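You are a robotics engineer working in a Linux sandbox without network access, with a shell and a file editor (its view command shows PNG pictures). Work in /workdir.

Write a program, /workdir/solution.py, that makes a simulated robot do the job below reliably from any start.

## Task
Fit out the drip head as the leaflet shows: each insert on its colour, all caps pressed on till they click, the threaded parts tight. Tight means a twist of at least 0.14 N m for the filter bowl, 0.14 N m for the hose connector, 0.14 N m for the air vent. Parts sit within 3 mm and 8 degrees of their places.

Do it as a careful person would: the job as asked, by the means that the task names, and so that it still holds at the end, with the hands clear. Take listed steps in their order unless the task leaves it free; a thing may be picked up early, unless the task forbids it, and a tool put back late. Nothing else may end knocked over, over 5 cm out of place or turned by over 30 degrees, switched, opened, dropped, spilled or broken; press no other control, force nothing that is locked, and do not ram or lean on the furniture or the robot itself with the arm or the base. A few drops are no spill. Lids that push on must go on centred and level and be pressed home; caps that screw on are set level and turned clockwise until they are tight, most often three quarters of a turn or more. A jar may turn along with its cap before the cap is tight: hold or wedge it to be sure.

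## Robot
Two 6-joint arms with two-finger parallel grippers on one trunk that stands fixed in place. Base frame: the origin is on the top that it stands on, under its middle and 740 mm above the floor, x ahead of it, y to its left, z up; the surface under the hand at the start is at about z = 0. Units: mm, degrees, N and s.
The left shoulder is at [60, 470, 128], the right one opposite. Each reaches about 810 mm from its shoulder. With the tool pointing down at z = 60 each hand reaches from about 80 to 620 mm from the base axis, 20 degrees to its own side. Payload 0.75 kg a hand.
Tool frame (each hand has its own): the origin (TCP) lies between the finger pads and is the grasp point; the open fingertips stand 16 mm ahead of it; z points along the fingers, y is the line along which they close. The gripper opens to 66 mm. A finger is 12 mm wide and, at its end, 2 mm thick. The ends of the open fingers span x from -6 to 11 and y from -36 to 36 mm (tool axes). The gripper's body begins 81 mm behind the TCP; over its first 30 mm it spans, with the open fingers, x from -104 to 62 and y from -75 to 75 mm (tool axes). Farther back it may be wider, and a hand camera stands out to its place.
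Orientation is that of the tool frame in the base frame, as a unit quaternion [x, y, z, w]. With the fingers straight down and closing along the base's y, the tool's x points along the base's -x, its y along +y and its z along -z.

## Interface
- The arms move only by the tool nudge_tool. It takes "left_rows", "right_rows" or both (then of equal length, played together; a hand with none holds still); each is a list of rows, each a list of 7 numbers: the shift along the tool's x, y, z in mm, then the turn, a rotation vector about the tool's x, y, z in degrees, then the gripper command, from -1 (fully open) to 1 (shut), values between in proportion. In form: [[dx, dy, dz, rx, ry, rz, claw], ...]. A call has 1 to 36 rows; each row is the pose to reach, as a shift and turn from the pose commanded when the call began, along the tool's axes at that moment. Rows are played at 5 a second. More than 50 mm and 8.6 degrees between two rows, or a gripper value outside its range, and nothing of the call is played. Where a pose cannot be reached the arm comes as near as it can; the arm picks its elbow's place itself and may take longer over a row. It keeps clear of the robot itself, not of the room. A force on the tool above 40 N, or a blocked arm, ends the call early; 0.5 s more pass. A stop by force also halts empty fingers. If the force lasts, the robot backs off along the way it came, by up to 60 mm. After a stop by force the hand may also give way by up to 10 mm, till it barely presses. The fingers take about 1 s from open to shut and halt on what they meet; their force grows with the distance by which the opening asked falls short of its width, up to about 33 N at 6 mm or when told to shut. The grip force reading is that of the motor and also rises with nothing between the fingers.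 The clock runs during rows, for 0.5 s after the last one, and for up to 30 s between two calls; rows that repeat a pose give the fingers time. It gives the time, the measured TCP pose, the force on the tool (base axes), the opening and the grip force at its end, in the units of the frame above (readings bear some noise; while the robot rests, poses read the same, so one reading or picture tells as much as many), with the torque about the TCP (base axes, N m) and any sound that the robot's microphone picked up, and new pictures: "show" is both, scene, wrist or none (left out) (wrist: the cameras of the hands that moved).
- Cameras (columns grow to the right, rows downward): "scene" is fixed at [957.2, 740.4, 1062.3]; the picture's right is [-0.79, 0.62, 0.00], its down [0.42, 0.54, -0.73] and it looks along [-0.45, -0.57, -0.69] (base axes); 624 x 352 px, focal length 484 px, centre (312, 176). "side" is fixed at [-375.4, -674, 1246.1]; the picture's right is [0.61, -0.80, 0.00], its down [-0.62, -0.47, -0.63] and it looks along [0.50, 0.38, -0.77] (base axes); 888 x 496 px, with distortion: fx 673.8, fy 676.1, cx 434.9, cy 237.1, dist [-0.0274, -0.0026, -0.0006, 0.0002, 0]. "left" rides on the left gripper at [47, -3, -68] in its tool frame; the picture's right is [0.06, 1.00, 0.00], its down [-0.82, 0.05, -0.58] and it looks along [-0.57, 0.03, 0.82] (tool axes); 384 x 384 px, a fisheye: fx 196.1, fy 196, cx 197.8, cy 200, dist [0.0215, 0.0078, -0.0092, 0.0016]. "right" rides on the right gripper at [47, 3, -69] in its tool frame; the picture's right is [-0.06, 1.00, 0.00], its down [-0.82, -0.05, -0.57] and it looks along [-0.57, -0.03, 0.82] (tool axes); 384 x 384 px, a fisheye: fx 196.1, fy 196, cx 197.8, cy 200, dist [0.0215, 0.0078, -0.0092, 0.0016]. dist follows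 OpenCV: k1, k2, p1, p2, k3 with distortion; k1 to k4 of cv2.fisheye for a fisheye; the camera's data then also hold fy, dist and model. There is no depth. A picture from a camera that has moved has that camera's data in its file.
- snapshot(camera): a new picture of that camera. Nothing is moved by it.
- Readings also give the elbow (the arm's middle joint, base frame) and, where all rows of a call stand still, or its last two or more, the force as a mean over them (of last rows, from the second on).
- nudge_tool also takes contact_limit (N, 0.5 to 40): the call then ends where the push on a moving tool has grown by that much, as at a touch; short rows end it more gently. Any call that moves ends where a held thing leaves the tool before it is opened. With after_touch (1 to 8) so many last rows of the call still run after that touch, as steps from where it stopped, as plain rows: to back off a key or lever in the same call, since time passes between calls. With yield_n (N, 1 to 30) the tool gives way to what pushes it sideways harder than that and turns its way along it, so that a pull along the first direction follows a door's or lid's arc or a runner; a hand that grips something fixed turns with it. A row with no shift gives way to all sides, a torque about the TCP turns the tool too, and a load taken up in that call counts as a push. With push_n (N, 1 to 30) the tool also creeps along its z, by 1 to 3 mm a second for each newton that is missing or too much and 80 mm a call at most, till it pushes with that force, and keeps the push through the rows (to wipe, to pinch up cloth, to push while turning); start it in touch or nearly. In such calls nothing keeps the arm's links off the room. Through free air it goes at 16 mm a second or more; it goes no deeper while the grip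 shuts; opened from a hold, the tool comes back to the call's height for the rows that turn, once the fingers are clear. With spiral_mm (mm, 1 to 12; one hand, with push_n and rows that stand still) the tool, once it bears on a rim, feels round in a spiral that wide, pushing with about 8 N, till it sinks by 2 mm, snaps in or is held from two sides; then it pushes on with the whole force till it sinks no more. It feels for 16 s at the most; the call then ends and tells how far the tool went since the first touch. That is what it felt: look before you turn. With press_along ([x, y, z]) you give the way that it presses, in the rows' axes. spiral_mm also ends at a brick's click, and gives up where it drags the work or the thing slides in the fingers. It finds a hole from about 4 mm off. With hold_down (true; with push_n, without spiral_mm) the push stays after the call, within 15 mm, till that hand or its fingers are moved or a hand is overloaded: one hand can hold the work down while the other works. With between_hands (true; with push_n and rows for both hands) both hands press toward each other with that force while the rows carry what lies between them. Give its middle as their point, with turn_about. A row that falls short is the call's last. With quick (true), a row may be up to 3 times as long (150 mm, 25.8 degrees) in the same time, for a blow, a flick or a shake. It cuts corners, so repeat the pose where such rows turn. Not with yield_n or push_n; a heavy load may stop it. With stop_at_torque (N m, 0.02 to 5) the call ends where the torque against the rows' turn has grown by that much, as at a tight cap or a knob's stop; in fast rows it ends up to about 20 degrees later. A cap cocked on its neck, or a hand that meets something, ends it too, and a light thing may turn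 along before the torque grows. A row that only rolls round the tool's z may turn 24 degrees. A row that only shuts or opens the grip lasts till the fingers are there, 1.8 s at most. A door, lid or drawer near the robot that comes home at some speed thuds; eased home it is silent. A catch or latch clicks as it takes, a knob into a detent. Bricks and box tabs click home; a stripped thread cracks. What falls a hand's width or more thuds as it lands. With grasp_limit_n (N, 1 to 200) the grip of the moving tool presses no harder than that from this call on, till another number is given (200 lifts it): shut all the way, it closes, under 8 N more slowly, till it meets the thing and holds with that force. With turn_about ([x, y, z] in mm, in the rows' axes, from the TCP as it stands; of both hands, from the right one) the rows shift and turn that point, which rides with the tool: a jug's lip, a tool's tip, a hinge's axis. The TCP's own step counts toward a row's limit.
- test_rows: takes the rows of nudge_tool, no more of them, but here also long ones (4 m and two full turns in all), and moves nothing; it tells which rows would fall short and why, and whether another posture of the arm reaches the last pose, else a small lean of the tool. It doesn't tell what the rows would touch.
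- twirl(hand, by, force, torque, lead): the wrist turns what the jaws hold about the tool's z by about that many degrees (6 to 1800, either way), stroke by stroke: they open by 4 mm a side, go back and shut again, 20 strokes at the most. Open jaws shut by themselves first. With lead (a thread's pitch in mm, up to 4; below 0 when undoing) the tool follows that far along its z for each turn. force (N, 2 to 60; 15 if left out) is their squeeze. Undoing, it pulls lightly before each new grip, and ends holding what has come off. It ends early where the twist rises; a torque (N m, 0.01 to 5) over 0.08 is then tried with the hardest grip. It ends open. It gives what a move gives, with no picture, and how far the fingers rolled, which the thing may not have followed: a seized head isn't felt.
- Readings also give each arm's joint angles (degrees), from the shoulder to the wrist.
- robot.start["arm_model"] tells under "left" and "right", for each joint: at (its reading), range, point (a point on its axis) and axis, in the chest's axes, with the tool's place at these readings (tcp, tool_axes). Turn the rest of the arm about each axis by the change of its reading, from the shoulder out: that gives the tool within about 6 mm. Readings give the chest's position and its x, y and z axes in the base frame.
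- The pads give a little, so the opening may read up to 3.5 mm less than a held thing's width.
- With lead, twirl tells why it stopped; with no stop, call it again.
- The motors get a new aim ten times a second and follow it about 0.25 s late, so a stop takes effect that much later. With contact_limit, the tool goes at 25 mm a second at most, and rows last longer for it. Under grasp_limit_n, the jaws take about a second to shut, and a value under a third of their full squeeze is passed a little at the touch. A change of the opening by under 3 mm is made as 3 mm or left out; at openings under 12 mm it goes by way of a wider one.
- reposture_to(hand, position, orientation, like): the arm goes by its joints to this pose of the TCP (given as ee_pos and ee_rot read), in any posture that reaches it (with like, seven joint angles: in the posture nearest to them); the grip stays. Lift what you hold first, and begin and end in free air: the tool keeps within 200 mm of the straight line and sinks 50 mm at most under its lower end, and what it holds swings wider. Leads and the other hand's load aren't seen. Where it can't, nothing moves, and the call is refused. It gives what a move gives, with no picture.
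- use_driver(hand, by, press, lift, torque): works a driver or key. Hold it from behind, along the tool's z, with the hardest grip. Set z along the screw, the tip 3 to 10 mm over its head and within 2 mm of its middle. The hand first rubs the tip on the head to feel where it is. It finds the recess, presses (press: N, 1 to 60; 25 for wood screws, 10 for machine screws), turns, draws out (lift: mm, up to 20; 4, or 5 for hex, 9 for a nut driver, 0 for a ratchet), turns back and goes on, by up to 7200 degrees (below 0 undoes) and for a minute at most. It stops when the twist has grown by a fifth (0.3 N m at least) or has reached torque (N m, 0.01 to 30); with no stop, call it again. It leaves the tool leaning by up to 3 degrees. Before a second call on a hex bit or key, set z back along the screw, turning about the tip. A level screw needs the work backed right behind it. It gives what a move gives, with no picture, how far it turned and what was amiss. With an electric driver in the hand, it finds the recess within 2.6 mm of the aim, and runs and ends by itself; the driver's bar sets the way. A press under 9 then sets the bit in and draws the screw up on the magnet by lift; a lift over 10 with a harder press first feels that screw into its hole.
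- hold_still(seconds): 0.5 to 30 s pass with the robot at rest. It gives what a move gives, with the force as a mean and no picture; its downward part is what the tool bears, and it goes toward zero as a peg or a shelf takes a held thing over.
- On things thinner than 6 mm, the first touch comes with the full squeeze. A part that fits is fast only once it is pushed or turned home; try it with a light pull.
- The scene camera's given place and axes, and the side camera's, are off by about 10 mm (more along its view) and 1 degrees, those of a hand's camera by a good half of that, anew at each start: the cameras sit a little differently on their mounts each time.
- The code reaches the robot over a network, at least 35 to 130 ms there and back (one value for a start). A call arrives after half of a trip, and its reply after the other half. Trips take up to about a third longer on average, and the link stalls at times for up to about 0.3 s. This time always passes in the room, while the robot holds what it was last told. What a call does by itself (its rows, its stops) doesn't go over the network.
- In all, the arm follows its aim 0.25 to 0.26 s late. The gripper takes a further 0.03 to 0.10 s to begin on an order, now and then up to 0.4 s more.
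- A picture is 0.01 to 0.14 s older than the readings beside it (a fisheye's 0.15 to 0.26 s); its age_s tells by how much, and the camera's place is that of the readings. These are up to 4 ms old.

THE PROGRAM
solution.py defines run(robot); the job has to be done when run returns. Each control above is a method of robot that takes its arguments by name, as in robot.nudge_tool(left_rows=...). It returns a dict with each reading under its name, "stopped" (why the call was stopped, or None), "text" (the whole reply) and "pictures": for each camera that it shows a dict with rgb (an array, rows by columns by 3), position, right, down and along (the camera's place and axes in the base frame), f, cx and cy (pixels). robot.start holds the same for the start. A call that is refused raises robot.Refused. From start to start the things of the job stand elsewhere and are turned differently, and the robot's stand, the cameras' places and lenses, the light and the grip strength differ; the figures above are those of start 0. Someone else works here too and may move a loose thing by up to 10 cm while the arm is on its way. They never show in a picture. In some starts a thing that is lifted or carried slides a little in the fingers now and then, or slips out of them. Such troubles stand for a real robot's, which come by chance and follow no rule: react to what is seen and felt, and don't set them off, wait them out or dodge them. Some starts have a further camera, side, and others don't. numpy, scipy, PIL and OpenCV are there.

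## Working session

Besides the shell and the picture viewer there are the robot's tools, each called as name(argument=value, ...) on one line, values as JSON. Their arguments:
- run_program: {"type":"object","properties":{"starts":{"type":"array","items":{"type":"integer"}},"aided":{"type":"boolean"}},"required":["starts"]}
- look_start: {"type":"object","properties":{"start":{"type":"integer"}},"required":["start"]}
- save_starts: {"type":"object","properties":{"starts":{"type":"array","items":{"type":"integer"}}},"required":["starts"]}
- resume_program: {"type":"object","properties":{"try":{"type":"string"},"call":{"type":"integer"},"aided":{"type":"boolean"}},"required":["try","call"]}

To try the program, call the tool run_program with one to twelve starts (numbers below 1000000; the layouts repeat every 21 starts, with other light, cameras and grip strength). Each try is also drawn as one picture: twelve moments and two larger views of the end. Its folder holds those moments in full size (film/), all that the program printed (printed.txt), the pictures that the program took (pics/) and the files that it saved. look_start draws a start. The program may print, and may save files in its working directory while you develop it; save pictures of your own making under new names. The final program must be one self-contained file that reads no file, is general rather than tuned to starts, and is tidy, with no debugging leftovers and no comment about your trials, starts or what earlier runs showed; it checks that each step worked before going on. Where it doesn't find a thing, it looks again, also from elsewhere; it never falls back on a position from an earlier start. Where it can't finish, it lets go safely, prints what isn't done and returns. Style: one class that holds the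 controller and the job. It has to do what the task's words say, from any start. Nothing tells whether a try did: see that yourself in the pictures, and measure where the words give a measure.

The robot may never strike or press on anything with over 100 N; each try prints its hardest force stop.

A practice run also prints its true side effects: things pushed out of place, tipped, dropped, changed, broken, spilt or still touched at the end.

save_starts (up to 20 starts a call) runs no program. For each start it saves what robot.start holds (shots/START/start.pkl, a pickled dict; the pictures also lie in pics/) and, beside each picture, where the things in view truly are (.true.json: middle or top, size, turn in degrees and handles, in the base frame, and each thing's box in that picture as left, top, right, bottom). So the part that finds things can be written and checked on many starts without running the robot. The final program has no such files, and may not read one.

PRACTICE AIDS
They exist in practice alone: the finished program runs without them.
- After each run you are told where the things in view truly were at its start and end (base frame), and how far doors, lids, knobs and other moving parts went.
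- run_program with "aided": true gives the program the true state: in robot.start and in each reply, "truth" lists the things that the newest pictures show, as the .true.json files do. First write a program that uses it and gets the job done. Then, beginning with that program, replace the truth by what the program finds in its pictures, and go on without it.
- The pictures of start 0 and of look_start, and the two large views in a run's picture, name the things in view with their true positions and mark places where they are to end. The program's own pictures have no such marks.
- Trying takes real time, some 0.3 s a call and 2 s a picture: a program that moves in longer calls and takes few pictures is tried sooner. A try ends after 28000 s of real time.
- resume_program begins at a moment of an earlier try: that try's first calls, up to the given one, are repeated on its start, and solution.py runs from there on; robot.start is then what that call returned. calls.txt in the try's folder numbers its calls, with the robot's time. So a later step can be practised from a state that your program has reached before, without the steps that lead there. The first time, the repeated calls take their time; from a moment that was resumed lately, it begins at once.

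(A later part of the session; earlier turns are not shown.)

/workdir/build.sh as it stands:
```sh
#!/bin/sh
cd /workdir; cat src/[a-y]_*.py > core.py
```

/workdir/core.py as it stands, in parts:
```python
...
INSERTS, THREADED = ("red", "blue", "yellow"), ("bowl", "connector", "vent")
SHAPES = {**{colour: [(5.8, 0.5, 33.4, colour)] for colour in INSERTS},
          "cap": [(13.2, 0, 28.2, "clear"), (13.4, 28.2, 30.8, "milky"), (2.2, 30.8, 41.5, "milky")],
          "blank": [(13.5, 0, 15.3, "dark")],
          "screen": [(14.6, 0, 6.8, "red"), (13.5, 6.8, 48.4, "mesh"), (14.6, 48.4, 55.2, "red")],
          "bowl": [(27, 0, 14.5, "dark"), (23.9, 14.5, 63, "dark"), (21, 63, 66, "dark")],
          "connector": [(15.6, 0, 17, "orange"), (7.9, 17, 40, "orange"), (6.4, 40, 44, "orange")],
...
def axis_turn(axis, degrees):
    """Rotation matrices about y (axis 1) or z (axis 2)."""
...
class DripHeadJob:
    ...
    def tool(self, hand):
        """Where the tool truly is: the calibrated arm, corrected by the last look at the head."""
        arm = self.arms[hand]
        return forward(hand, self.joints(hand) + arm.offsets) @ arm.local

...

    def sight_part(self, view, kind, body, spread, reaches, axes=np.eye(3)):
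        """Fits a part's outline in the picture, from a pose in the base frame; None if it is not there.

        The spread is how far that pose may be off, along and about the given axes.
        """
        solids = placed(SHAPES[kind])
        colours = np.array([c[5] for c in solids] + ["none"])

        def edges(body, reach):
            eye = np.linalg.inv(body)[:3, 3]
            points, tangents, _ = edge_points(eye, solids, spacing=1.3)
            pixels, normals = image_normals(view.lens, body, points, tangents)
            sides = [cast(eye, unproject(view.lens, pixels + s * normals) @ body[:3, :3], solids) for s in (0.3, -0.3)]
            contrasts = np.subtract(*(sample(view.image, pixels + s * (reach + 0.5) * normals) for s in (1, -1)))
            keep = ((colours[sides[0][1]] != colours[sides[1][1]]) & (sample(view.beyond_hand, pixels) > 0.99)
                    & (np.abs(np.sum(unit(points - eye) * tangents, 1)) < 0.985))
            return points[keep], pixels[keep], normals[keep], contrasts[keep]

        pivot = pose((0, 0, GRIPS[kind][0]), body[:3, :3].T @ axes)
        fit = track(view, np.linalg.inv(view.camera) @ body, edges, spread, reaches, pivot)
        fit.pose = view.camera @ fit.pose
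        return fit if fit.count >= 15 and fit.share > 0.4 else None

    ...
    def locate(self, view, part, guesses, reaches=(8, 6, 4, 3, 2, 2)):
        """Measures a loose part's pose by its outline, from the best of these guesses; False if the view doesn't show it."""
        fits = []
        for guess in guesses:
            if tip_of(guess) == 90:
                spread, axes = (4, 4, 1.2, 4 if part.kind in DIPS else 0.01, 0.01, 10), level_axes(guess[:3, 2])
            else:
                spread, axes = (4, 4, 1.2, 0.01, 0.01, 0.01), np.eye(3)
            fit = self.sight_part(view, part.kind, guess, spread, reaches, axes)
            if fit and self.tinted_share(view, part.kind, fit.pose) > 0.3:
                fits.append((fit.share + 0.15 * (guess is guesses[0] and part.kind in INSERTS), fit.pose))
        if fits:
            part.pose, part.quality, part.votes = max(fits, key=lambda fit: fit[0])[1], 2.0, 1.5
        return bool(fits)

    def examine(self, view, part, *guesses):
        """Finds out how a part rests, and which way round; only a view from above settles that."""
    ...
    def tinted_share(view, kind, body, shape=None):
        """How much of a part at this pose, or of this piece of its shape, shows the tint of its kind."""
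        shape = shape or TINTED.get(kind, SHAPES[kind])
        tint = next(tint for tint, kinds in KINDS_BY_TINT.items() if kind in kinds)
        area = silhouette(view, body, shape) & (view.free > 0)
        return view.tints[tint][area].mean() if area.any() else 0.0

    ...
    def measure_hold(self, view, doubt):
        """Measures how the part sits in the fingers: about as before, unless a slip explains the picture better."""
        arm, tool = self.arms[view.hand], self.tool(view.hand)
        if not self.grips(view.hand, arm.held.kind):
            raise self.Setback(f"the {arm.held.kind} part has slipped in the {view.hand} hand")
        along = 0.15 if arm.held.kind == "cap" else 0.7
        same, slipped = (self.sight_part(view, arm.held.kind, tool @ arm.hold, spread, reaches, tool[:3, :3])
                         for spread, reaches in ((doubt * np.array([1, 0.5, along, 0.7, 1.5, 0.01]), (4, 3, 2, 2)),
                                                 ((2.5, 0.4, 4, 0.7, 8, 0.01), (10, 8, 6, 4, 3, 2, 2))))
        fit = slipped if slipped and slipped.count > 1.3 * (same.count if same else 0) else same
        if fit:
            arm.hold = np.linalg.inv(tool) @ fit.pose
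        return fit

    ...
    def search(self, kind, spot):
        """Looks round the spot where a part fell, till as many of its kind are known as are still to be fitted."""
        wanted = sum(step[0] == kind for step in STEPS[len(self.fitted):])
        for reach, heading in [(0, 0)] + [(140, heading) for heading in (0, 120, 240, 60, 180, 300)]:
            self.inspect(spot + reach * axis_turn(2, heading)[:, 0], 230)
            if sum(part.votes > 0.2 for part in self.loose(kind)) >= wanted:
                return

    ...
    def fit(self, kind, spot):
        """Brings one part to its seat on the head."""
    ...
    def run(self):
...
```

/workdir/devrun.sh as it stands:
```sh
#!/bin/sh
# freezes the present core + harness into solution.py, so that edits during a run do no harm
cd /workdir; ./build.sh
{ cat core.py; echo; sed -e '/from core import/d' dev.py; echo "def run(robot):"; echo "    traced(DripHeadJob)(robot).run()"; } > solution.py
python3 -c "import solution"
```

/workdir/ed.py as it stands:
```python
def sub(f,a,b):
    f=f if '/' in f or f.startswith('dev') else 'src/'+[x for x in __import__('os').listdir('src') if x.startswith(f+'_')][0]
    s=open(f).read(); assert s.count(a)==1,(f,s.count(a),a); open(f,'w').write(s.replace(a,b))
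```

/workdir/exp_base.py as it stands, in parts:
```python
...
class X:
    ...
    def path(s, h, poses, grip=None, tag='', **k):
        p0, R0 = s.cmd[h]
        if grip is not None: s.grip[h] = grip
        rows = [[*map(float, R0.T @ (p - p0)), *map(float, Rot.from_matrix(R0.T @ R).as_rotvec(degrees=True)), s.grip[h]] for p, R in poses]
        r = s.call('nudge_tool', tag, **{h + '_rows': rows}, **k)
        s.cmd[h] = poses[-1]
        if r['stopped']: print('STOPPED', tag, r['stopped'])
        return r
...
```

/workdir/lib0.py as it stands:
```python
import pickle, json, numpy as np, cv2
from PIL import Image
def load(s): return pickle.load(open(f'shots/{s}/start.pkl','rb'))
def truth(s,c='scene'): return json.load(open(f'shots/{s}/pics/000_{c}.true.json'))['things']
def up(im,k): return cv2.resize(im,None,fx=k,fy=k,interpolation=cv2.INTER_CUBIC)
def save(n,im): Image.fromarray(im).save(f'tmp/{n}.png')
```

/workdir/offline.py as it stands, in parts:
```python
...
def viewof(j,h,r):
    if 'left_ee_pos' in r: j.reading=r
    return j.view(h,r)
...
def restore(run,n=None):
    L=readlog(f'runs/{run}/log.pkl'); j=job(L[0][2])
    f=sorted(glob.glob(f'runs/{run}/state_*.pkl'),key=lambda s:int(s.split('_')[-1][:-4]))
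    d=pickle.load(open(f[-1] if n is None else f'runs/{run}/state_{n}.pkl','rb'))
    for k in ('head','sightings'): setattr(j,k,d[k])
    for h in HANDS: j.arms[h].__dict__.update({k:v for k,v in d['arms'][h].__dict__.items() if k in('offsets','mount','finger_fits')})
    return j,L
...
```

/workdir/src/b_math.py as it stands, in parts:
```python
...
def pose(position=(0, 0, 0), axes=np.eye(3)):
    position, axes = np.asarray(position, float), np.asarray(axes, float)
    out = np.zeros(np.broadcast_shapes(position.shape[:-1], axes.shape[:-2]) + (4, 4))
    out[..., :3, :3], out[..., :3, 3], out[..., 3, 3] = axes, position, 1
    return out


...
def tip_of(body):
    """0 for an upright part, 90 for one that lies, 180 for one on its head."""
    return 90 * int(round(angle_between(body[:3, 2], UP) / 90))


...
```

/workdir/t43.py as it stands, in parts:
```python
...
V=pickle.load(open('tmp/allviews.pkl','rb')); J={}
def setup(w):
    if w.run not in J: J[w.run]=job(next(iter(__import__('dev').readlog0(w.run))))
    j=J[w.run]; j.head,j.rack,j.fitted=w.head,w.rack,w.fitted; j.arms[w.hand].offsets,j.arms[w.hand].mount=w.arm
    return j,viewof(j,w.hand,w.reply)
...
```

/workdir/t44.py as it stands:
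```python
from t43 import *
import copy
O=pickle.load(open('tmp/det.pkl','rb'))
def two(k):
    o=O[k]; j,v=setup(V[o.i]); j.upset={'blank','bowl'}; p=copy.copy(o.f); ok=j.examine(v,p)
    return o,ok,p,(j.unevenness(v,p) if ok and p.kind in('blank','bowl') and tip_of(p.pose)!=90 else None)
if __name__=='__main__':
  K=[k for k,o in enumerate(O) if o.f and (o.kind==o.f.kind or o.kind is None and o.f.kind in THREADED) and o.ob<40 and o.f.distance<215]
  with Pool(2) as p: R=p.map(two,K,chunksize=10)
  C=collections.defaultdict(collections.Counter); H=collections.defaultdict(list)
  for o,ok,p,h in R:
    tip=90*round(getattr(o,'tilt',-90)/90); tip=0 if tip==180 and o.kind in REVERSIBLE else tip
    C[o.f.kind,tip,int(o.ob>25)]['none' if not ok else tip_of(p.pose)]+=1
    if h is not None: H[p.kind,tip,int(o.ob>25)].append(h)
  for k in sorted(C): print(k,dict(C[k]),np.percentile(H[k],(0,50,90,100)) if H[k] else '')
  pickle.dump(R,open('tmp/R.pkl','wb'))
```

View /workdir/tmp/a.png

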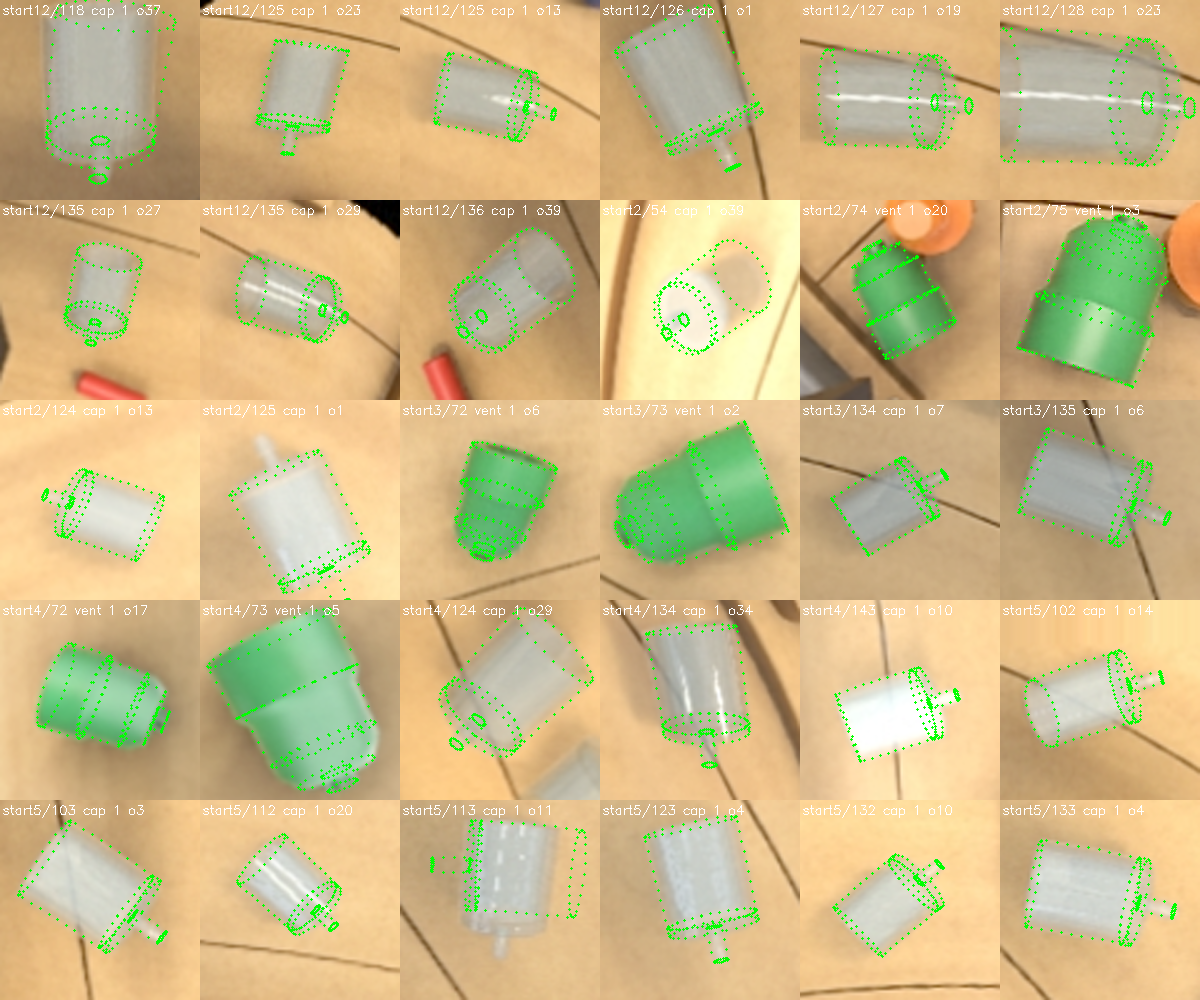

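```bash
cd /workdir && python3 - <<'E'
from ed import sub
sub('g','''                fits.append((fit.share + 0.15 * (guess is guesses[0] and part.kind in INSERTS), fit.pose))
''','''                merit = fit.share + 0.4 * self.tinted_share(view, part.kind, fit.pose, SHAPES[part.kind][-1:])
                fits.append((merit + 0.15 * (guess is guesses[0] and part.kind in INSERTS), fit.pose))
''')
E
./build.sh; python3 t44.py | grep -v "{0: [0-9]*} *$\|{90: [0-9]*} *$"; python3 - <<'E'
import sys; sys.path.insert(0,'/workdir')
from t43 import *
R=pickle.load(open('tmp/R.pkl','rb'))
for o,ok,p,h in R:
    if ok and p.kind=='cap' and tip_of(p.pose)==90: print(V[o.i].run[9:],V[o.i].n,o.P[:2].round(),round(np.degrees(np.arctan2(p.pose[1,2],p.pose[0,2]))),end=' | ')
E
```

```text
('blank', 0, 0) {0: 44} [0.05 0.13 0.2  0.23]
('blank', 0, 1) {0: 22} [0.03 0.07 0.14 0.18]
('blank', 180, 0) {180: 2, 90: 1} [0.35 0.46 0.54 0.56]
('blank', 180, 1) {180: 5} [0.46 1.08 1.15 1.16]
('bowl', 0, 0) {0: 28, 'none': 1} [0.11 0.22 0.44 0.7 ]
('bowl', 0, 1) {0: 5} [0.04 0.1  0.12 0.12]
('cap', 0, 1) {0: 67, 90: 1, 'none': 1} 
('cap', 90, 0) {90: 16, 0: 1} 
('cap', 90, 1) {0: 1, 'none': 5, 90: 7} 
('connector', -90, 0) {0: 18, 'none': 1, 90: 1} 
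('connector', -90, 1) {0: 7, 90: 1} 
('vent', -90, 0) {0: 26, 90: 6} 
('vent', -90, 1) {90: 1, 0: 5} 
('yellow', 0, 0) {0: 26, 'none': 1, 90: 1} 
12 118 [ 495. -337.] -6 | 12 125 [ 495. -337.] 4 | 12 125 [ 481. -222.] 104 | 12 126 [ 481. -222.] 102 | 12 127 [ 339. -248.] 100 | 12 128 [ 339. -248.] 100 | 12 135 [ 495. -337.] 2 | 12 135 [ 339. -248.] 106 | 12 136 [ 495. -337.] 2 | 2 54 [225.  21.] 56 | 2 124 [ 267. -542.] -128 | 2 125 [ 267. -542.] 55 | 3 135 [ 476. -293.] 139 | 4 124 [464. -36.] 31 | 4 134 [ 335. -414.] 64 | 4 143 [  53. -115.] -168 | 5 102 [ 461. -182.] 137 | 5 103 [ 461. -182.] 137 | 5 112 [ 577. -344.] 55 | 5 113 [ 577. -344.] 54 | 5 122 [ 496. -368.] 87 | 5 123 [ 496. -368.] 72 | 5 132 [ 294. -449.] 129 | 5 133 [ 294. -449.] 129 | 
```

```bash
cd /workdir && python3 - <<'E'
import sys; sys.path.insert(0,'/workdir')
from t43 import *
import copy
R=pickle.load(open('tmp/R.pkl','rb'))
for o,ok,p,h in R:
    if (V[o.i].run,V[o.i].n) in (('016_start2',125),('016_start3',134),('016_start5',123)) and p.kind=='cap' and o.tilt>45 or p.kind=='connector' and tip_of(p.pose):
        j,v=setup(V[o.i]); q=copy.copy(o.f); sp=j.sight_part; print(V[o.i].run,V[o.i].n,p.kind)
        def f(view,kind,body,*a):
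            fit=sp(view,kind,body,*a)
            if fit: print('   ',tip_of(body),round(np.degrees(np.arctan2(fit.pose[1,2],fit.pose[0,2]))),'share %.2f n %d'%(fit.share,fit.count),'tint %.2f %.2f %.2f'%(j.tinted_share(v,kind,fit.pose),j.tinted_share(v,kind,fit.pose,SHAPES[kind][-1:]),j.tinted_share(v,kind,fit.pose,SHAPES[kind])),fit.moved[[0,1,2,5]])
            return fit
        j.sight_part=f; j.examine(v,q); del j.sight_part
E
```

```text
016_start12 72 connector
    90 -2 share 0.40 n 59 tint 0.42 0.00 0.42 [-1.8   2.96  0.29 -1.87]
    90 -52 share 0.42 n 63 tint 0.46 0.00 0.46 [ 0.94 -3.87 -0.26  8.41]
016_start2 125 cap
    90 55 share 0.44 n 78 tint 0.81 0.22 0.84 [-0.46 -2.43  0.31 -5.09]
016_start3 134 cap
    0 -43 share 0.41 n 57 tint 0.92 1.00 0.92 [ 2.09 -2.71 -0.04  0.  ]
    0 -43 share 0.41 n 57 tint 0.92 1.00 0.92 [ 2.09 -2.71 -0.04  0.  ]
    90 49 share 0.45 n 86 tint 0.38 0.00 0.69 [ -4.01  -0.33  -0.02 -11.35]
    90 139 share 0.53 n 117 tint 0.79 0.66 0.85 [ -1.47  -0.25   0.49 -11.24]
    90 -41 share 0.41 n 89 tint 0.85 0.16 0.82 [ -1.04  -1.58   0.81 -11.06]
016_start5 123 cap
    90 72 share 0.61 n 108 tint 0.88 0.77 0.90 [ 0.17 -0.16 -1.12 -2.84]
    0 168 share 0.41 n 35 tint 0.75 1.00 0.75 [-5.94 -0.97  0.13  0.  ]
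    90 -15 share 0.50 n 86 tint 1.00 0.23 0.68 [ -0.92   4.11  -0.14 -15.33]
    90 -16 share 0.49 n 85 tint 1.00 0.23 0.68 [-0.13  3.81 -0.29 14.34]
015_start0 105 connector
    0 -63 share 0.62 n 82 tint 0.78 0.33 0.78 [ 0.45  5.65 -0.19  0.  ]
    0 -63 share 0.62 n 82 tint 0.78 0.33 0.78 [ 0.45  5.65 -0.19  0.  ]
    90 89 share 0.42 n 50 tint 0.74 0.93 0.74 [ 1.65 -3.53  0.61 -0.6 ]
    90 -110 share 0.43 n 54 tint 0.65 0.00 0.65 [-1.61 -0.62 -0.21  9.71]
```

```bash
cd /workdir && python3 - <<'E'
from ed import sub
sub('g','''                merit = fit.share + 0.4 * self.tinted_share(view, part.kind, fit.pose, SHAPES[part.kind][-1:])
                fits.append((merit + 0.15 * (guess is guesses[0] and part.kind in INSERTS), fit.pose))
''','''                merit = fit.share + 0.15 * (guess is guesses[0] and part.kind in INSERTS)
                if part.kind == "cap" and tip_of(guess):
                    merit += 0.4 * self.tinted_share(view, "cap", fit.pose, SHAPES["cap"][-1:]) - 0.15
                fits.append((merit, fit.pose))
''')
E
./build.sh; cat > t46.py <<'E'
"""in-hand cap fits with and without the nozzle"""
from offline import *
import core
N=list(SHAPES['cap']); out=[]
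for d in sorted(glob.glob('runs/015_start*')):
    if not glob.glob(d+'/state*'): continue
    j,L=restore(d[5:]); holds={}
    import re
    for l in open(d+'/dev.txt'):
        if m:=re.search(r'\[(\d+) t\d+\]   hold \[(.*?)\] \[(.*?)\] d \[(.*?)\]',l): holds[int(m[1])]=[np.array(m[k].split(),float) for k in (2,3,4)]
    prev=None
    for l in L[1:]:
        n=l[4]['n']
        if l[3]=='cap' and n in holds and l[2].get('pictures'):
            h=list(l[2]['pictures'])[0]; v=viewof(j,h,l[2]); p,ax,dd=holds[n]; tool=j.tool(h)
            sl=np.degrees(np.arcsin(-ax[0])); sl=12*round(sl/12); hold=pose((p-dd)*(1,0,1),axis_turn(1,sl-180)); row=[]
            for S in (N[:2],N):
                SHAPES['cap']=S
                for spread,reaches in ((np.array([1,.5,.15,.7,1.5,.01]),(4,3,2,2)),((2.5,.4,4,.7,8,.01),(10,8,6,4,3,2,2))):
                    f=j.sight_part(v,'cap',tool@hold,spread,reaches,tool[:3,:3])
                    row+=[*((np.linalg.inv(tool)@f.pose-hold)[[0,2],3]),f.count,f.share] if f else [np.nan]*4
            out.append(row)
A=np.array(out); print(len(A))
for k,name in enumerate(('plain same','plain slip','nozzle same','nozzle slip')):
    B=A[:,4*k:4*k+4]; print(name,'fail',np.isnan(B[:,0]).sum(),'mean',np.nanmean(B,0),'std',np.nanstd(B,0))
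for k in (0,8): print('ratio',np.nanpercentile(A[:,k+6]/A[:,k+2],(50,90,97,100)))
E
python3 t46.py
```

```text
81
plain same fail 12 mean [ 0.04 -0.01 49.55  0.58] std [0.32 0.04 9.51 0.1 ]
plain slip fail 6 mean [ 0.07 -0.96 53.97  0.64] std [1.26 1.28 9.97 0.11]
nozzle same fail 11 mean [ 0.05 -0.01 50.57  0.58] std [ 0.31  0.04 10.93  0.1 ]
nozzle slip fail 6 mean [ 0.01 -0.88 54.72  0.64] std [ 1.29  1.33 10.91  0.11]
ratio [1.1  1.36 1.55 1.8 ]
ratio [1.1  1.35 1.55 1.8 ]
```

```bash
cd /workdir && python3 - <<'E'
from ed import sub
sub('e','def sight_part(self, view, kind, body, spread, reaches, axes=np.eye(3)):','def sight_part(self, view, kind, body, spread, reaches, axes, least=0.4):')
sub('e','fit.share > 0.4 else','fit.share > least else')
sub('g','''        same, slipped = (self.sight_part(view, arm.held.kind, tool @ arm.hold, spread, reaches, tool[:3, :3])
                         for spread, reaches in ((doubt * np.array([1, 0.5, along, 0.7, 1.5, 0.01]), (4, 3, 2, 2)),
                                                 ((2.5, 0.4, 4, 0.7, 8, 0.01), (10, 8, 6, 4, 3, 2, 2))))
''','''        same, slipped = (self.sight_part(view, arm.held.kind, tool @ arm.hold, spread, reaches, tool[:3, :3], least)
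                         for spread, reaches, least in ((doubt * np.array([1, 0.5, along, 0.7, 1.5, 0.01]), (4, 3, 2, 2), 0.25),
                                                        ((2.5, 0.4, 4, 0.7, 8, 0.01), (10, 8, 6, 4, 3, 2, 2), 0.4)))
''')
E
./devrun.sh
```

```text
(no output)
```

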